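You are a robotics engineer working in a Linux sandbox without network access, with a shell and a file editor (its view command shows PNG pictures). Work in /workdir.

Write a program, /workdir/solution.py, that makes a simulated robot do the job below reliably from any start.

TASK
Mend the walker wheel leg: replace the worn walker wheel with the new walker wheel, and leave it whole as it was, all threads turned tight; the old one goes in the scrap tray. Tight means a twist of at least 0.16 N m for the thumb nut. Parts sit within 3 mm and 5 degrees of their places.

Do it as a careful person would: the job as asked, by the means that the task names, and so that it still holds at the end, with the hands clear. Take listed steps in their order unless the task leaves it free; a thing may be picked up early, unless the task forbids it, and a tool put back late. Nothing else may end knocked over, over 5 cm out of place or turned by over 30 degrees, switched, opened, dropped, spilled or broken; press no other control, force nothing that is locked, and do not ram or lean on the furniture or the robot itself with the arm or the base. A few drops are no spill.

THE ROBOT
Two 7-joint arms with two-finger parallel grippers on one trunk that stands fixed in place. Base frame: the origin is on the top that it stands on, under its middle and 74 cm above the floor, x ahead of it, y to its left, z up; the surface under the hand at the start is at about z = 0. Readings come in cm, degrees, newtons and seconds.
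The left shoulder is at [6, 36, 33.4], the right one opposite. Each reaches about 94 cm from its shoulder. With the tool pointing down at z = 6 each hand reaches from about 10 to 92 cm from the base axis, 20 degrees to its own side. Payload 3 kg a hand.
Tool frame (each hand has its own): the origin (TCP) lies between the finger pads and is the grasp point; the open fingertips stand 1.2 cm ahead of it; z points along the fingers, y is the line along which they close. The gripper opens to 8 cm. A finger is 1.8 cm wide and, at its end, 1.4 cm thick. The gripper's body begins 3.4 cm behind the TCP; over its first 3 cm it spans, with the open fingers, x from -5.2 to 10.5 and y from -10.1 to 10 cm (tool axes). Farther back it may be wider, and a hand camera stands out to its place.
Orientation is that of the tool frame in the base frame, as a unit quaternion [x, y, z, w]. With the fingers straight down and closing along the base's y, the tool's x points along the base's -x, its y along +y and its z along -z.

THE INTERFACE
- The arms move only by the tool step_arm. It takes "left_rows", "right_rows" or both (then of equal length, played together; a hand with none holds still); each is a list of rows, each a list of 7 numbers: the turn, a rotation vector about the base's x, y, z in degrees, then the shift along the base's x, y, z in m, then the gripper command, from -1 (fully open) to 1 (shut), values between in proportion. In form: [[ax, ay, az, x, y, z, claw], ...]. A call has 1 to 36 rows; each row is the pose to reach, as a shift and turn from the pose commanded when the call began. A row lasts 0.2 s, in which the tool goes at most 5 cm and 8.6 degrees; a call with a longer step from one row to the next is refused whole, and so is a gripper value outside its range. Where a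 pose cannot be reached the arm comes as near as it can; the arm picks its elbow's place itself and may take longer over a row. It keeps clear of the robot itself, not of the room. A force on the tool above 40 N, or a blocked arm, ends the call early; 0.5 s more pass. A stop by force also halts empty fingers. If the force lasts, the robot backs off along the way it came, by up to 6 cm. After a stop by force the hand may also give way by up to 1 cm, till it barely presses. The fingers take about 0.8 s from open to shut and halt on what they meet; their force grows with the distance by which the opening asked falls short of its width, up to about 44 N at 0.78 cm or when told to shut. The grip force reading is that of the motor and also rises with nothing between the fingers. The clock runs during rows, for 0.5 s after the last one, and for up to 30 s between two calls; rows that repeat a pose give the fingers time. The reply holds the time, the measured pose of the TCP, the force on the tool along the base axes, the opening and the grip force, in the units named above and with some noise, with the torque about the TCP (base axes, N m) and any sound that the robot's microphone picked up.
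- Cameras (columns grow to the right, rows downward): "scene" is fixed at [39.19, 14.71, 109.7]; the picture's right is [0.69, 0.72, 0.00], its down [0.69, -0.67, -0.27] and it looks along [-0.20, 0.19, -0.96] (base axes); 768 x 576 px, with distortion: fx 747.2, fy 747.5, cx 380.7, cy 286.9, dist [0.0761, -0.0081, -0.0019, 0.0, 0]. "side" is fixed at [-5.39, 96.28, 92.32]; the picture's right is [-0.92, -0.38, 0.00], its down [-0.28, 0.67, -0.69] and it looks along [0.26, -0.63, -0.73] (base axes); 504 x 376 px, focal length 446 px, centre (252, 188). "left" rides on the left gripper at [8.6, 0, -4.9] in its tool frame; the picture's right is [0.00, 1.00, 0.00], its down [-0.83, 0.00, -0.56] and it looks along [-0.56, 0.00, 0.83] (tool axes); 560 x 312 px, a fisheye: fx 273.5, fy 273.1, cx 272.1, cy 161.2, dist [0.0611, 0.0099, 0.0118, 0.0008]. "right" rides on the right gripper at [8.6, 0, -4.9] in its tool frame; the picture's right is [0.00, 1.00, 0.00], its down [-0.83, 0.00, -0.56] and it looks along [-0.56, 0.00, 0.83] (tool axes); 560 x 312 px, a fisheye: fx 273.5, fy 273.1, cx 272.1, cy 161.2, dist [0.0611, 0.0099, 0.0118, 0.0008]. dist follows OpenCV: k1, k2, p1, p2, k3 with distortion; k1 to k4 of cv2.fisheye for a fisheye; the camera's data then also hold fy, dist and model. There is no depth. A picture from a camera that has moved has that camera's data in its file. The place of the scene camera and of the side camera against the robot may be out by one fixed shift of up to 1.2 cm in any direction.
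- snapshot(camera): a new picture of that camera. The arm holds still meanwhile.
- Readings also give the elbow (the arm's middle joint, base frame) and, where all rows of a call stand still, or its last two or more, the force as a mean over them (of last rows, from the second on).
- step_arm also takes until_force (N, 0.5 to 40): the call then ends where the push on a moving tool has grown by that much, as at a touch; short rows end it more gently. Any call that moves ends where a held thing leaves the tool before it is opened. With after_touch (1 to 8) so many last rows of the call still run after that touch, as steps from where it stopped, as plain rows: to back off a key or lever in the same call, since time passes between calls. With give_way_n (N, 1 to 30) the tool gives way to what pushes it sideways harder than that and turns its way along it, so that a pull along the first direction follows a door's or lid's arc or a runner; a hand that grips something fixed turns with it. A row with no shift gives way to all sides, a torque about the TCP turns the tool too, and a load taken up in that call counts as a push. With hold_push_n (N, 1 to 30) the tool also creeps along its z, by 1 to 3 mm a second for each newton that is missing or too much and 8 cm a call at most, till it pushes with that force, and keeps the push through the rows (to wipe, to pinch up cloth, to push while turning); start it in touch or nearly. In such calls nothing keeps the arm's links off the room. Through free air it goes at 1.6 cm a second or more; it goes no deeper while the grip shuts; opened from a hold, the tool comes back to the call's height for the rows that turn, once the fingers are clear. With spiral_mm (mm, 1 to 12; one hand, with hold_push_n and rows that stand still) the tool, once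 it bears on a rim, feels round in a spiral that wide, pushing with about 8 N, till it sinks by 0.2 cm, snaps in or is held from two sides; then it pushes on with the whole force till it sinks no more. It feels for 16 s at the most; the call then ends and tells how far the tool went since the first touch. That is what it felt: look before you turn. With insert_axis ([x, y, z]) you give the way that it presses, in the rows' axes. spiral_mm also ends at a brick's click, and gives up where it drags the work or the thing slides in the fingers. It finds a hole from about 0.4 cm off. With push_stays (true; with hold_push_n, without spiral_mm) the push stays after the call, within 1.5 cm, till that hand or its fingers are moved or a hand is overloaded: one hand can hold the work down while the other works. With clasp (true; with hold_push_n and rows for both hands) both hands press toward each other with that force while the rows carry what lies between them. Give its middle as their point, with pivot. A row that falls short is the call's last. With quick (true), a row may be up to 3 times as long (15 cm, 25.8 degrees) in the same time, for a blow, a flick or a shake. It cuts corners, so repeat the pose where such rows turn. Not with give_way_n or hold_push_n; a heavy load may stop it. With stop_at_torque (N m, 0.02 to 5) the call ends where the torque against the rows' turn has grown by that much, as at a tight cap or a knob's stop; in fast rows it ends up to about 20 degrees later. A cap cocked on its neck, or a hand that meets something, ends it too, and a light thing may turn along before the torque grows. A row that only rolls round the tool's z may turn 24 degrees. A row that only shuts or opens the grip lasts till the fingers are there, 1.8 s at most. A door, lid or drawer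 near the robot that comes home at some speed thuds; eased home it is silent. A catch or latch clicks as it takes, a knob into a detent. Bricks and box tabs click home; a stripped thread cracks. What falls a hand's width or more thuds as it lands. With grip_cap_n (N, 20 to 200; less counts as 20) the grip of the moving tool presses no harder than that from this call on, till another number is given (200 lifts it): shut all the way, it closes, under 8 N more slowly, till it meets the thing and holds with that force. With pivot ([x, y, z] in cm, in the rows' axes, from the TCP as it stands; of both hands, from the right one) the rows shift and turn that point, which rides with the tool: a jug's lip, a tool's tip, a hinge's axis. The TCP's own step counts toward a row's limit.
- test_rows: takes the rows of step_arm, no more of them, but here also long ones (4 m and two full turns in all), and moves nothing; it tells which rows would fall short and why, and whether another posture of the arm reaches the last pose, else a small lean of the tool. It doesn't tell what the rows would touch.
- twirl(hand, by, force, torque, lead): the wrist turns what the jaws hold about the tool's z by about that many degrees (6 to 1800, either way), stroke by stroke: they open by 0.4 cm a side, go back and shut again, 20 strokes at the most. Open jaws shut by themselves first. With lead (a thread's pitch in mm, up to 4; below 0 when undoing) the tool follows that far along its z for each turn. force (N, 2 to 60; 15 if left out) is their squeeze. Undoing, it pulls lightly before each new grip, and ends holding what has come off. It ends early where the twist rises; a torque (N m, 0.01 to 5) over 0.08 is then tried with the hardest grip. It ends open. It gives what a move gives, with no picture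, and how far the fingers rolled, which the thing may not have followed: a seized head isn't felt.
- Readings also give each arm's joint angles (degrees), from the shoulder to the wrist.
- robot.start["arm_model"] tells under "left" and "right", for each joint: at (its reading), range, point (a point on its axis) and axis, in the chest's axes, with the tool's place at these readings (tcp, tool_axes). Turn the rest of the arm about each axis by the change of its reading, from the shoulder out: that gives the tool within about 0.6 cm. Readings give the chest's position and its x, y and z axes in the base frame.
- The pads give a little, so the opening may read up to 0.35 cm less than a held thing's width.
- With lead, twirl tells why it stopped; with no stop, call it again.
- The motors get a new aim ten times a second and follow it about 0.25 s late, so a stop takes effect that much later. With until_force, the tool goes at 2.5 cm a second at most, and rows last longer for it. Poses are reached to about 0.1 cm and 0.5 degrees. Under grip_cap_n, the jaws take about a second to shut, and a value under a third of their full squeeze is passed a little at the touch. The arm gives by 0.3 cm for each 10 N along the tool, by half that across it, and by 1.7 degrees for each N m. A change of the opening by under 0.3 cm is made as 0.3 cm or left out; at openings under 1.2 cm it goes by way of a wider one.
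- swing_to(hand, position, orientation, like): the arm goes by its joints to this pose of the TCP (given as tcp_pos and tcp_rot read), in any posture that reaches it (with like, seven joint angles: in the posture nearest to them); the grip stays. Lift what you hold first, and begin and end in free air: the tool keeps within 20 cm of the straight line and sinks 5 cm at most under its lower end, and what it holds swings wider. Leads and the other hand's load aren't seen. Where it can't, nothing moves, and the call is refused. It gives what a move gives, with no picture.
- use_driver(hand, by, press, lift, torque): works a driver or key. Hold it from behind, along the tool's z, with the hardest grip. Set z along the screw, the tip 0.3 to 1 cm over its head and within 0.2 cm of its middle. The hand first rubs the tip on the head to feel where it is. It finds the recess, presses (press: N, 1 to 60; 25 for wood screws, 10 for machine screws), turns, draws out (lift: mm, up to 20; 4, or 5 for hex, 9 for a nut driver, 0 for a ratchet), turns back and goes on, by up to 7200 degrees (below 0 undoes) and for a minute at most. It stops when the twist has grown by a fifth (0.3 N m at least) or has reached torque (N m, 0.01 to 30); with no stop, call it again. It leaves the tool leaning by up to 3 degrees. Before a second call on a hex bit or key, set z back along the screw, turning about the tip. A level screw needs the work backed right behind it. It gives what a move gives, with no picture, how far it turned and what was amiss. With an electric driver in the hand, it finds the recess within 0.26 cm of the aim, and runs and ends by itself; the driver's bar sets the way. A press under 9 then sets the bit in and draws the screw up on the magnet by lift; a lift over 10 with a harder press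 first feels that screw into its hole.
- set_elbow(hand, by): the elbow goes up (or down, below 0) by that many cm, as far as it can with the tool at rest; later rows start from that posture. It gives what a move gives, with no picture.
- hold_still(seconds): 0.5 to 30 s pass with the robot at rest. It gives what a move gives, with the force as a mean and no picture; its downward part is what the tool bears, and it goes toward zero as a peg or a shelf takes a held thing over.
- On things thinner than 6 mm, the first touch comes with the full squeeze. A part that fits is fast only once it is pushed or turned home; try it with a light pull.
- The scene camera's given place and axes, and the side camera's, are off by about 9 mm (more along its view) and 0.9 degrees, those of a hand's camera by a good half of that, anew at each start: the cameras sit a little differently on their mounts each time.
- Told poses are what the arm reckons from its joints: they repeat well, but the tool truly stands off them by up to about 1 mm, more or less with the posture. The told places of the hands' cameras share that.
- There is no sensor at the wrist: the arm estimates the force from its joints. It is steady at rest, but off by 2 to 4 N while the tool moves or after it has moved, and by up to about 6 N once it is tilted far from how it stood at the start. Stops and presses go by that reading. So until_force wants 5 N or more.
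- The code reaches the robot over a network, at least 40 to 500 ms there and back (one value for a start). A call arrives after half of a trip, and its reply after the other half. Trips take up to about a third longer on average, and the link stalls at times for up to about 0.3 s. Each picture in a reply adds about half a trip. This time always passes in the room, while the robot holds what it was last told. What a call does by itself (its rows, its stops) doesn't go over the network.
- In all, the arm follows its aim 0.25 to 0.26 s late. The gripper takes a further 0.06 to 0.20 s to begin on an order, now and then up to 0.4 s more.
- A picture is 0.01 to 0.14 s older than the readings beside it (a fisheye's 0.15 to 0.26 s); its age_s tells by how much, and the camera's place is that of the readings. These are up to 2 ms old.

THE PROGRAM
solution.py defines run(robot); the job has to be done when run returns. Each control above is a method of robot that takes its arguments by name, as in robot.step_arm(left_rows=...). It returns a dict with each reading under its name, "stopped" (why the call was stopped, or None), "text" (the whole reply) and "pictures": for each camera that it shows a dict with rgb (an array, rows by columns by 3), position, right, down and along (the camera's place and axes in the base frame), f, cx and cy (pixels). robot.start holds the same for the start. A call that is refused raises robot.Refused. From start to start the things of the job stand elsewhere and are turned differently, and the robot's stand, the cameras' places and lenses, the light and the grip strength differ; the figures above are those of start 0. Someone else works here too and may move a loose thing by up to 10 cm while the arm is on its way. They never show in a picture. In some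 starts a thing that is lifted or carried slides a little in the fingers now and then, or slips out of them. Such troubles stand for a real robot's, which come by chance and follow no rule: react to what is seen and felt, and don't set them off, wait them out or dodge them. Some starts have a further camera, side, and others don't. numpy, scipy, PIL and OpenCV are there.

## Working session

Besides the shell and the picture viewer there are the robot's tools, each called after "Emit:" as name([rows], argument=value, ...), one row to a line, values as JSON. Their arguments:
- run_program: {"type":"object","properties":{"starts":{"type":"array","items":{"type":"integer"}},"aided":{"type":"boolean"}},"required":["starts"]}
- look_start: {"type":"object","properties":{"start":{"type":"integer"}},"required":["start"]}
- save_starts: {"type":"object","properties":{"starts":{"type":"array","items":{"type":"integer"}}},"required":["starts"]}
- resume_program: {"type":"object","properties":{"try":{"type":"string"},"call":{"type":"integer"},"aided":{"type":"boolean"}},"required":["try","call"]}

Start 0 reads:
clock: 0.0
left_tcp_pos: [41.33, 52.95, 39.49]
left_tcp_rot: [0.0, 1.0, 0.0, 0.0]
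left_contact_force: [0.0, 0.0, 0.0]
left_wrist_torque: [0.0, 0.0, 0.0]
left_gripper_width: 7.99
left_grip_force: 0.2
left_joint angles: [-25.6, -29.9, 0.0, 138.9, 0.0, 71.0, -25.7]
left_elbow: [-1.77, 32.31, 64.92]
right_tcp_pos: [55.46, 7.46, 33.34]
right_tcp_rot: [0.0, 1.0, 0.0, 0.0]
right_contact_force: [0.0, 0.0, 0.0]
right_wrist_torque: [0.0, 0.0, 0.0]
right_gripper_width: 7.99
right_grip_force: 0.2
right_joint angles: [36.1, 19.5, 6.1, 92.1, -2.2, 68.4, 42.6]
right_elbow: [20.32, -24.52, 60.41]
chest position: [0.01, -0.01, 33.41]
chest axes: [[1.0, 0.0, 0.0], [0.0, 1.0, 0.0], [0.0, 0.0, 1.0]]
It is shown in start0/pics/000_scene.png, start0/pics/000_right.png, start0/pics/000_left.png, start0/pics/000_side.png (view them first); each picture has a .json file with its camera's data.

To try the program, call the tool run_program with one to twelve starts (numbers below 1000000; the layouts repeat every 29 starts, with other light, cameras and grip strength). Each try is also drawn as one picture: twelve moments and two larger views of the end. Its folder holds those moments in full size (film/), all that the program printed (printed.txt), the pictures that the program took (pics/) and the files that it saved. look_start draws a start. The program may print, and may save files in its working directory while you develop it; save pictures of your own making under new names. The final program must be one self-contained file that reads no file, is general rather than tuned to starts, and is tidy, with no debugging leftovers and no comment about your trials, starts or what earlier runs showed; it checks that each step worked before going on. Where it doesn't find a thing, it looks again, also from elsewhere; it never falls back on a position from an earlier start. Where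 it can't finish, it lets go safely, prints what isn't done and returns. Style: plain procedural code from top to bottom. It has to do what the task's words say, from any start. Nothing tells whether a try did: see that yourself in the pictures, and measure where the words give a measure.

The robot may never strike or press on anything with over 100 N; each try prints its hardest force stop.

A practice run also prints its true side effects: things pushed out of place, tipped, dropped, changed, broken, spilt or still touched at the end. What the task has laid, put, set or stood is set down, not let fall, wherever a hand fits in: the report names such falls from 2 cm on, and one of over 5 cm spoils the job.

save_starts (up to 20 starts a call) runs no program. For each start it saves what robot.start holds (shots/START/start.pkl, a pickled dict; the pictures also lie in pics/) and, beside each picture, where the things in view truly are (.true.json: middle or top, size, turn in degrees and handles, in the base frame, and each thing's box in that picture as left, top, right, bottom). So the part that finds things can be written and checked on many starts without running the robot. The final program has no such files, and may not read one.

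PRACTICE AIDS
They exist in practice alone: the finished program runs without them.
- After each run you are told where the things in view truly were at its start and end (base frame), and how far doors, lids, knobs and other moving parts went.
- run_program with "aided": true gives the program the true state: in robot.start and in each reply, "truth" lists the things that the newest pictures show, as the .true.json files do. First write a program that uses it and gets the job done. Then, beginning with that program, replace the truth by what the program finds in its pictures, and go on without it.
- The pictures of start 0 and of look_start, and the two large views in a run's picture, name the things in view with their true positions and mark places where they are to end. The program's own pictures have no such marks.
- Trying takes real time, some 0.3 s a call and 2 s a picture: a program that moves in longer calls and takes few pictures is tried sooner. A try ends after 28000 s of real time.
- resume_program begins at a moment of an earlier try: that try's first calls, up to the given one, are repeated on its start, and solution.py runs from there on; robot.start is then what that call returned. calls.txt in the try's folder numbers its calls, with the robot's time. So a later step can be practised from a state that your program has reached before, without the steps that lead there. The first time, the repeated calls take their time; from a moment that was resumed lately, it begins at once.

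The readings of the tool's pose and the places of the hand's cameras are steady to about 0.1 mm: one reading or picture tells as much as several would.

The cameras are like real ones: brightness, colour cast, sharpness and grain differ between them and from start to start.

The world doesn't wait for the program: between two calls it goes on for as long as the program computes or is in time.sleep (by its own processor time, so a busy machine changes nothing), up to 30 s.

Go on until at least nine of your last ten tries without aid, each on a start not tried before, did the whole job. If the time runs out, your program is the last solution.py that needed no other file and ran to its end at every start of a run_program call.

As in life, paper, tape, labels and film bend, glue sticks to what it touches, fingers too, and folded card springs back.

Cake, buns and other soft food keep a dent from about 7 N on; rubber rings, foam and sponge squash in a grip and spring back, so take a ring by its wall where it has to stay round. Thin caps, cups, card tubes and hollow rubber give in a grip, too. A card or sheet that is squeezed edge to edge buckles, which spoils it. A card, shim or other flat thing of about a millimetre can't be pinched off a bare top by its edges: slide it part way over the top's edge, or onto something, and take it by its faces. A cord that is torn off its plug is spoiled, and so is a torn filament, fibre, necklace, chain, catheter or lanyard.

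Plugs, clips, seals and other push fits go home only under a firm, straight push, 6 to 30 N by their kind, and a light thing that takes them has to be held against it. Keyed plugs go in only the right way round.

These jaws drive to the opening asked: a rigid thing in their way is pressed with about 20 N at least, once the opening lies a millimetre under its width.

```bash
cd /workdir; ls -laR . | head -60; cat start0/pics/*.json; nproc; python3 -V; python3 -c "import numpy, scipy, cv2, PIL; print(numpy.__version__, scipy.__version__, cv2.__version__, PIL.__version__)"
```

```text
.:
total 16
drwxr-xr-x  4 agent agent 4096 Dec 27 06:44 .
drwxr-xr-x 22 root  root  4096 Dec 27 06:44 ..
drwxr-xr-x  2 agent agent 4096 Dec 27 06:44 pics
drwxr-xr-x  3 agent agent 4096 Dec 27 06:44 start0

./pics:
total 8
drwxr-xr-x 2 agent agent 4096 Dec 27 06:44 .
drwxr-xr-x 4 agent agent 4096 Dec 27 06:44 ..

./start0:
total 12
drwxr-xr-x 3 agent agent 4096 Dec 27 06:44 .
drwxr-xr-x 4 agent agent 4096 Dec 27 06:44 ..
drwxr-xr-x 2 agent agent 4096 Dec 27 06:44 pics

./start0/pics:
total 1588
drwxr-xr-x 2 agent agent   4096 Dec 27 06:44 .
drwxr-xr-x 3 agent agent   4096 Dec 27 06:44 ..
-rw-r--r-- 1 agent agent    267 Jan  1  1970 000_left.json
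-rw-r--r-- 1 agent agent 283758 Jan  1  1970 000_left.png
-rw-r--r-- 1 agent agent    266 Jan  1  1970 000_right.json
-rw-r--r-- 1 agent agent 222185 Jan  1  1970 000_right.png
-rw-r--r-- 1 agent agent    267 Jan  1  1970 000_scene.json
-rw-r--r-- 1 agent agent 719493 Jan  1  1970 000_scene.png
-rw-r--r-- 1 agent agent    196 Jan  1  1970 000_side.json
-rw-r--r-- 1 agent agent 366358 Jan  1  1970 000_side.png
{"position": [32.66, 52.98, 44.32], "right": [0.0015, 1.0, 0.0002], "down": [0.8268, -0.0013, 0.5625], "along": [0.5625, -0.0007, -0.8268], "f": 273.5, "cx": 272.1, "cy": 161.2, "fy": 273.1, "dist": [0.0611, 0.0099, 0.0118, 0.0008], "model": "fisheye", "age_s": 0.23}{"position": [46.84, 7.52, 38.15], "right": [0.0012, 1.0, 0.0011], "down": [0.8263, -0.0017, 0.5633], "along": [0.5633, 0.0002, -0.8263], "f": 273.5, "cx": 272.1, "cy": 161.2, "fy": 273.1, "dist": [0.0611, 0.0099, 0.0118, 0.0008], "model": "fisheye", "age_s": 0.182}{"position": [39.19, 14.71, 109.7], "right": [0.694, 0.72, 0.0], "down": [0.6927, -0.6677, -0.2726], "along": [-0.1962, 0.1892, -0.9621], "f": 747.2, "cx": 380.7, "cy": 286.9, "fy": 747.5, "dist": [0.0761, -0.0081, -0.0019, 0.0, 0], "model": "radial", "age_s": 0.053}{"position": [-5.39, 96.28, 92.32], "right": [-0.9233, -0.3841, 0.0], "down": [-0.2797, 0.6724, -0.6853], "along": [0.2632, -0.6327, -0.7283], "f": 446.2, "cx": 252.0, "cy": 188.0, "age_s": 0.029}2
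Python 3.13.15
2.3.5 1.16.1 4.12.0 12.3.0
```

View /workdir/start0/pics/000_scene.png

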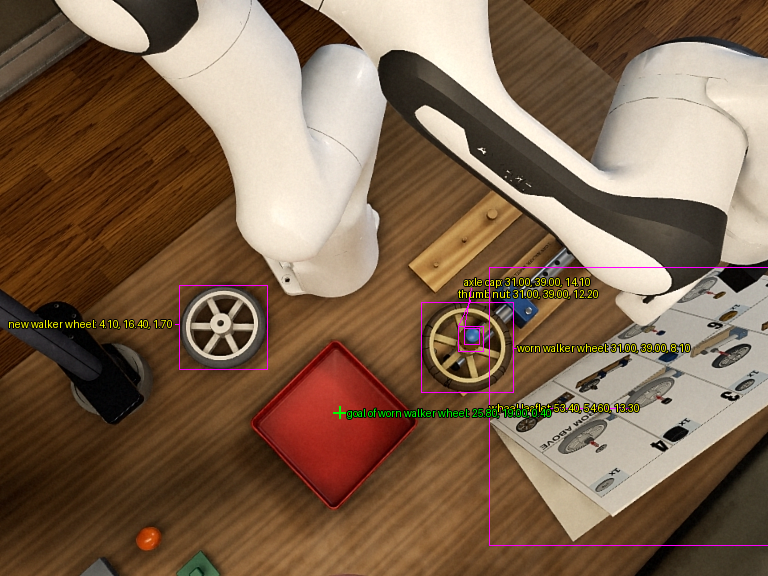

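View /workdir/start0/pics/000_right.png

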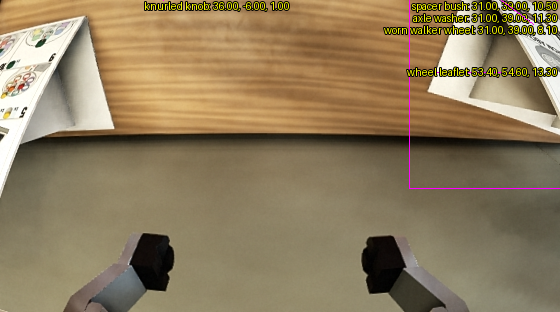

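View /workdir/start0/pics/000_left.png

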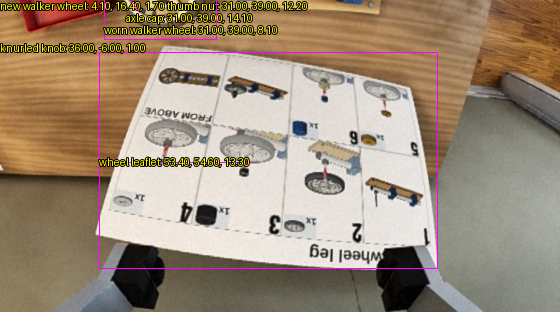

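View /workdir/start0/pics/000_side.png

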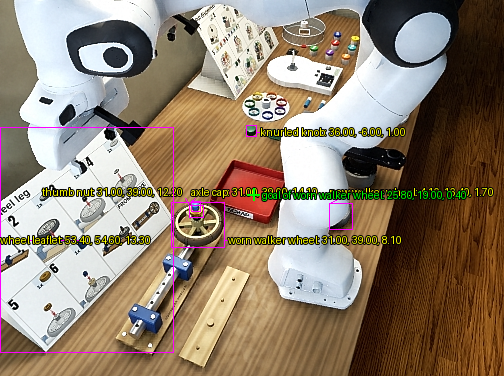

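Emit:
save_starts(starts=[0,1,2,3,4,5,6,7,8,9,10,11,12,13,14,15,16,17,18,19])

```text
shots/0: start.pkl, pics/000_scene.true.json, pics/000_right.true.json, pics/000_left.true.json, pics/000_side.true.json
shots/1: start.pkl, pics/000_scene.true.json, pics/000_right.true.json, pics/000_left.true.json, pics/000_side.true.json
shots/2: start.pkl, pics/000_scene.true.json, pics/000_right.true.json, pics/000_left.true.json, pics/000_side.true.json
shots/3: start.pkl, pics/000_scene.true.json, pics/000_right.true.json, pics/000_left.true.json, pics/000_side.true.json
shots/4: start.pkl, pics/000_scene.true.json, pics/000_right.true.json, pics/000_left.true.json, pics/000_side.true.json
shots/5: start.pkl, pics/000_scene.true.json, pics/000_right.true.json, pics/000_left.true.json, pics/000_side.true.json
shots/6: start.pkl, pics/000_scene.true.json, pics/000_right.true.json, pics/000_left.true.json, pics/000_side.true.json
shots/7: start.pkl, pics/000_scene.true.json, pics/000_right.true.json, pics/000_left.true.json, pics/000_side.true.json
shots/8: start.pkl, pics/000_scene.true.json, pics/000_right.true.json, pics/000_left.true.json, pics/000_side.true.json
shots/9: start.pkl, pics/000_scene.true.json, pics/000_right.true.json, pics/000_left.true.json, pics/000_side.true.json
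shots/10: start.pkl, pics/000_scene.true.json, pics/000_right.true.json, pics/000_left.true.json, pics/000_side.true.json
shots/11: start.pkl, pics/000_scene.true.json, pics/000_right.true.json, pics/000_left.true.json, pics/000_side.true.json
shots/12: start.pkl, pics/000_scene.true.json, pics/000_right.true.json, pics/000_left.true.json, pics/000_side.true.json
shots/13: start.pkl, pics/000_scene.true.json, pics/000_right.true.json, pics/000_left.true.json, pics/000_side.true.json
shots/14: start.pkl, pics/000_scene.true.json, pics/000_right.true.json, pics/000_left.true.json, pics/000_side.true.json
shots/15: start.pkl, pics/000_scene.true.json, pics/000_right.true.json, pics/000_left.true.json, pics/000_side.true.json
shots/16: start.pkl, pics/000_scene.true.json, pics/000_right.true.json, pics/000_left.true.json, pics/000_side.true.json
shots/17: start.pkl, pics/000_scene.true.json, pics/000_right.true.json, pics/000_left.true.json, pics/000_side.true.json
shots/18: start.pkl, pics/000_scene.true.json, pics/000_right.true.json, pics/000_left.true.json, pics/000_side.true.json
shots/19: start.pkl, pics/000_scene.true.json, pics/000_right.true.json, pics/000_left.true.json, pics/000_side.true.json
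```

```bash
cd /workdir; ls -R shots | head -40; cat shots/0/pics/*.true.json
```

```text
shots:
0
1
10
11
12
13
14
15
16
17
18
19
2
3
4
5
6
7
8
9

shots/0:
pics
start.pkl

shots/0/pics:
000_left.json
000_left.png
000_left.true.json
000_right.json
000_right.png
000_right.true.json
000_scene.json
000_scene.png
000_scene.true.json
000_side.json
000_side.png
000_side.true.json

{"time_s": 0.0, "things": [{"name": "new walker wheel", "centre": [4.1, 16.4, 1.7], "size": [12.5, 12.2, 3.4], "yaw": 166.0, "tilt": 0, "foot_top_z": [0.0, 3.4], "box": [-6, -151, 61, -106]}, {"name": "spacer bush", "centre": [31.0, 39.0, 10.5], "size": [2.0, 2.0, 1.4], "yaw": -90.0, "tilt": 0, "foot_top_z": [9.8, 11.2]}, {"name": "axle washer", "centre": [31.0, 39.0, 11.3], "size": [2.8, 2.8, 0.2], "yaw": -90.0, "tilt": 0, "foot_top_z": [11.2, 11.5]}, {"name": "thumb nut", "centre": [31.0, 39.0, 12.2], "size": [3.1, 2.9, 1.4], "yaw": -90.0, "tilt": 0, "foot_top_z": [11.5, 12.9], "box": [130, -36, 163, -2]}, {"name": "axle cap", "centre": [31.0, 39.0, 14.1], "size": [1.8, 1.8, 1.8], "yaw": -90.0, "tilt": 0, "foot_top_z": [13.2, 15.0], "box": [126, -30, 152, -7]}, {"name": "worn walker wheel", "centre": [31.0, 39.0, 8.1], "size": [12.5, 12.2, 3.4], "yaw": -90.0, "tilt": 0, "foot_top_z": [6.4, 9.8], "box": [104, -76, 216, 39]}, {"name": "scrap", "top": [25.8, 19.0, 0.4], "size": [16.4, 16.4], "yaw": -177.0}, {"name": "wheel leaflet", "centre": [53.4, 54.6, 13.3], "size": [42.0, 19.3, 26.5], "yaw": -99.0, "tilt": 0, "foot_top_z": [0.0, 26.5], "box": [99, 52, 437, 268]}, {"name": "knurled knob", "centre": [36.0, -6.0, 1.0], "size": [3.4, 3.4, 2.0], "yaw": -90.0, "tilt": 0, "foot_top_z": [0.0, 2.0], "box": [-28, 39, -5, 63]}]}{"time_s": 0.0, "things": [{"name": "new walker wheel", "centre": [4.1, 16.4,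 1.7], "size": [12.5, 12.2, 3.4], "yaw": 166.0, "tilt": 0, "foot_top_z": [0.0, 3.4]}, {"name": "spacer bush", "centre": [31.0, 39.0, 10.5], "size": [2.0, 2.0, 1.4], "yaw": -90.0, "tilt": 0, "foot_top_z": [9.8, 11.2], "box": [546, -120, 569, -91]}, {"name": "axle washer", "centre": [31.0, 39.0, 11.3], "size": [2.8, 2.8, 0.2], "yaw": -90.0, "tilt": 0, "foot_top_z": [11.2, 11.5], "box": [560, -108, 568, -95]}, {"name": "thumb nut", "centre": [31.0, 39.0, 12.2], "size": [3.1, 2.9, 1.4], "yaw": -90.0, "tilt": 0, "foot_top_z": [11.5, 12.9]}, {"name": "axle cap", "centre": [31.0, 39.0, 14.1], "size": [1.8, 1.8, 1.8], "yaw": -90.0, "tilt": 0, "foot_top_z": [13.2, 15.0]}, {"name": "worn walker wheel", "centre": [31.0, 39.0, 8.1], "size": [12.5, 12.2, 3.4], "yaw": -90.0, "tilt": 0, "foot_top_z": [6.4, 9.8], "box": [472, -155, 594, -22]}, {"name": "scrap", "top": [25.8, 19.0, 0.4], "size": [16.4, 16.4], "yaw": -177.0}, {"name": "wheel leaflet", "centre": [53.4, 54.6, 13.3], "size": [42.0, 19.3, 26.5], "yaw": -99.0, "tilt": 0, "foot_top_z": [0.0, 26.5], "box": [409, -42, 620, 188]}, {"name": "knurled knob", "centre": [36.0, -6.0, 1.0], "size": [3.4, 3.4, 2.0], "yaw": -90.0, "tilt": 0, "foot_top_z": [0.0, 2.0], "box": [144, -102, 183, -65]}]}{"time_s": 0.0, "things": [{"name": "new walker wheel", "centre": [4.1, 16.4, 1.7], "size": [12.5, 12.2, 3.4], "yaw": 166.0, "tilt": 0, "foot_top_z": [0.0, 3.4], "box": [179, 285, 267, 369]}, {"name": "spacer bush", "centre": [31.0, 39.0, 10.5], "size": [2.0, 2.0, 1.4], "yaw": -90.0, "tilt": 0, "foot_top_z": [9.8, 11.2]}, {"name": "axle washer", "centre": [31.0, 39.0, 11.3], "size": [2.8, 2.8, 0.2], "yaw": -90.0, "tilt": 0, "foot_top_z": [11.2, 11.5]}, {"name": "thumb nut", "centre": [31.0, 39.0, 12.2], "size": [3.1, 2.9, 1.4], "yaw": -90.0, "tilt":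 0, "foot_top_z": [11.5, 12.9], "box": [458, 326, 483, 351]}, {"name": "axle cap", "centre": [31.0, 39.0, 14.1], "size": [1.8, 1.8, 1.8], "yaw": -90.0, "tilt": 0, "foot_top_z": [13.2, 15.0], "box": [464, 328, 479, 344]}, {"name": "worn walker wheel", "centre": [31.0, 39.0, 8.1], "size": [12.5, 12.2, 3.4], "yaw": -90.0, "tilt": 0, "foot_top_z": [6.4, 9.8], "box": [421, 302, 513, 392]}, {"name": "scrap", "top": [25.8, 19.0, 0.4], "size": [16.4, 16.4], "yaw": -177.0}, {"name": "wheel leaflet", "centre": [53.4, 54.6, 13.3], "size": [42.0, 19.3, 26.5], "yaw": -99.0, "tilt": 0, "foot_top_z": [0.0, 26.5], "box": [489, 267, 775, 545]}, {"name": "knurled knob", "centre": [36.0, -6.0, 1.0], "size": [3.4, 3.4, 2.0], "yaw": -90.0, "tilt": 0, "foot_top_z": [0.0, 2.0]}]}{"time_s": 0.0, "things": [{"name": "new walker wheel", "centre": [4.1, 16.4, 1.7], "size": [12.5, 12.2, 3.4], "yaw": 166.0, "tilt": 0, "foot_top_z": [0.0, 3.4], "box": [329, 203, 352, 229]}, {"name": "spacer bush", "centre": [31.0, 39.0, 10.5], "size": [2.0, 2.0, 1.4], "yaw": -90.0, "tilt": 0, "foot_top_z": [9.8, 11.2]}, {"name": "axle washer", "centre": [31.0, 39.0, 11.3], "size": [2.8, 2.8, 0.2], "yaw": -90.0, "tilt": 0, "foot_top_z": [11.2, 11.5]}, {"name": "thumb nut", "centre": [31.0, 39.0, 12.2], "size": [3.1, 2.9, 1.4], "yaw": -90.0, "tilt": 0, "foot_top_z": [11.5, 12.9], "box": [189, 205, 203, 217]}, {"name": "axle cap", "centre": [31.0, 39.0, 14.1], "size": [1.8, 1.8, 1.8], "yaw": -90.0, "tilt": 0, "foot_top_z": [13.2, 15.0], "box": [191, 201, 200, 211]}, {"name": "worn walker wheel", "centre": [31.0, 39.0, 8.1], "size": [12.5, 12.2, 3.4], "yaw": -90.0, "tilt": 0, "foot_top_z": [6.4, 9.8], "box": [171, 202, 224, 247]}, {"name": "scrap", "top": [25.8, 19.0, 0.4], "size": [16.4, 16.4], "yaw": -177.0}, {"name":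 "wheel leaflet", "centre": [53.4, 54.6, 13.3], "size": [42.0, 19.3, 26.5], "yaw": -99.0, "tilt": 0, "foot_top_z": [0.0, 26.5], "box": [0, 127, 173, 352]}, {"name": "knurled knob", "centre": [36.0, -6.0, 1.0], "size": [3.4, 3.4, 2.0], "yaw": -90.0, "tilt": 0, "foot_top_z": [0.0, 2.0], "box": [246, 125, 256, 136]}]}
```

Emit:
save_starts(starts=[20,21,22,23,24,25,26,27,28])

```text
shots/20: start.pkl, pics/000_scene.true.json, pics/000_right.true.json, pics/000_left.true.json, pics/000_side.true.json
shots/21: start.pkl, pics/000_scene.true.json, pics/000_right.true.json, pics/000_left.true.json, pics/000_side.true.json
shots/22: start.pkl, pics/000_scene.true.json, pics/000_right.true.json, pics/000_left.true.json, pics/000_side.true.json
shots/23: start.pkl, pics/000_scene.true.json, pics/000_right.true.json, pics/000_left.true.json, pics/000_side.true.json
shots/24: start.pkl, pics/000_scene.true.json, pics/000_right.true.json, pics/000_left.true.json, pics/000_side.true.json
shots/25: start.pkl, pics/000_scene.true.json, pics/000_right.true.json, pics/000_left.true.json, pics/000_side.true.json
shots/26: start.pkl, pics/000_scene.true.json, pics/000_right.true.json, pics/000_left.true.json, pics/000_side.true.json
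shots/27: start.pkl, pics/000_scene.true.json, pics/000_right.true.json, pics/000_left.true.json, pics/000_side.true.json
shots/28: start.pkl, pics/000_scene.true.json, pics/000_right.true.json, pics/000_left.true.json, pics/000_side.true.json
```

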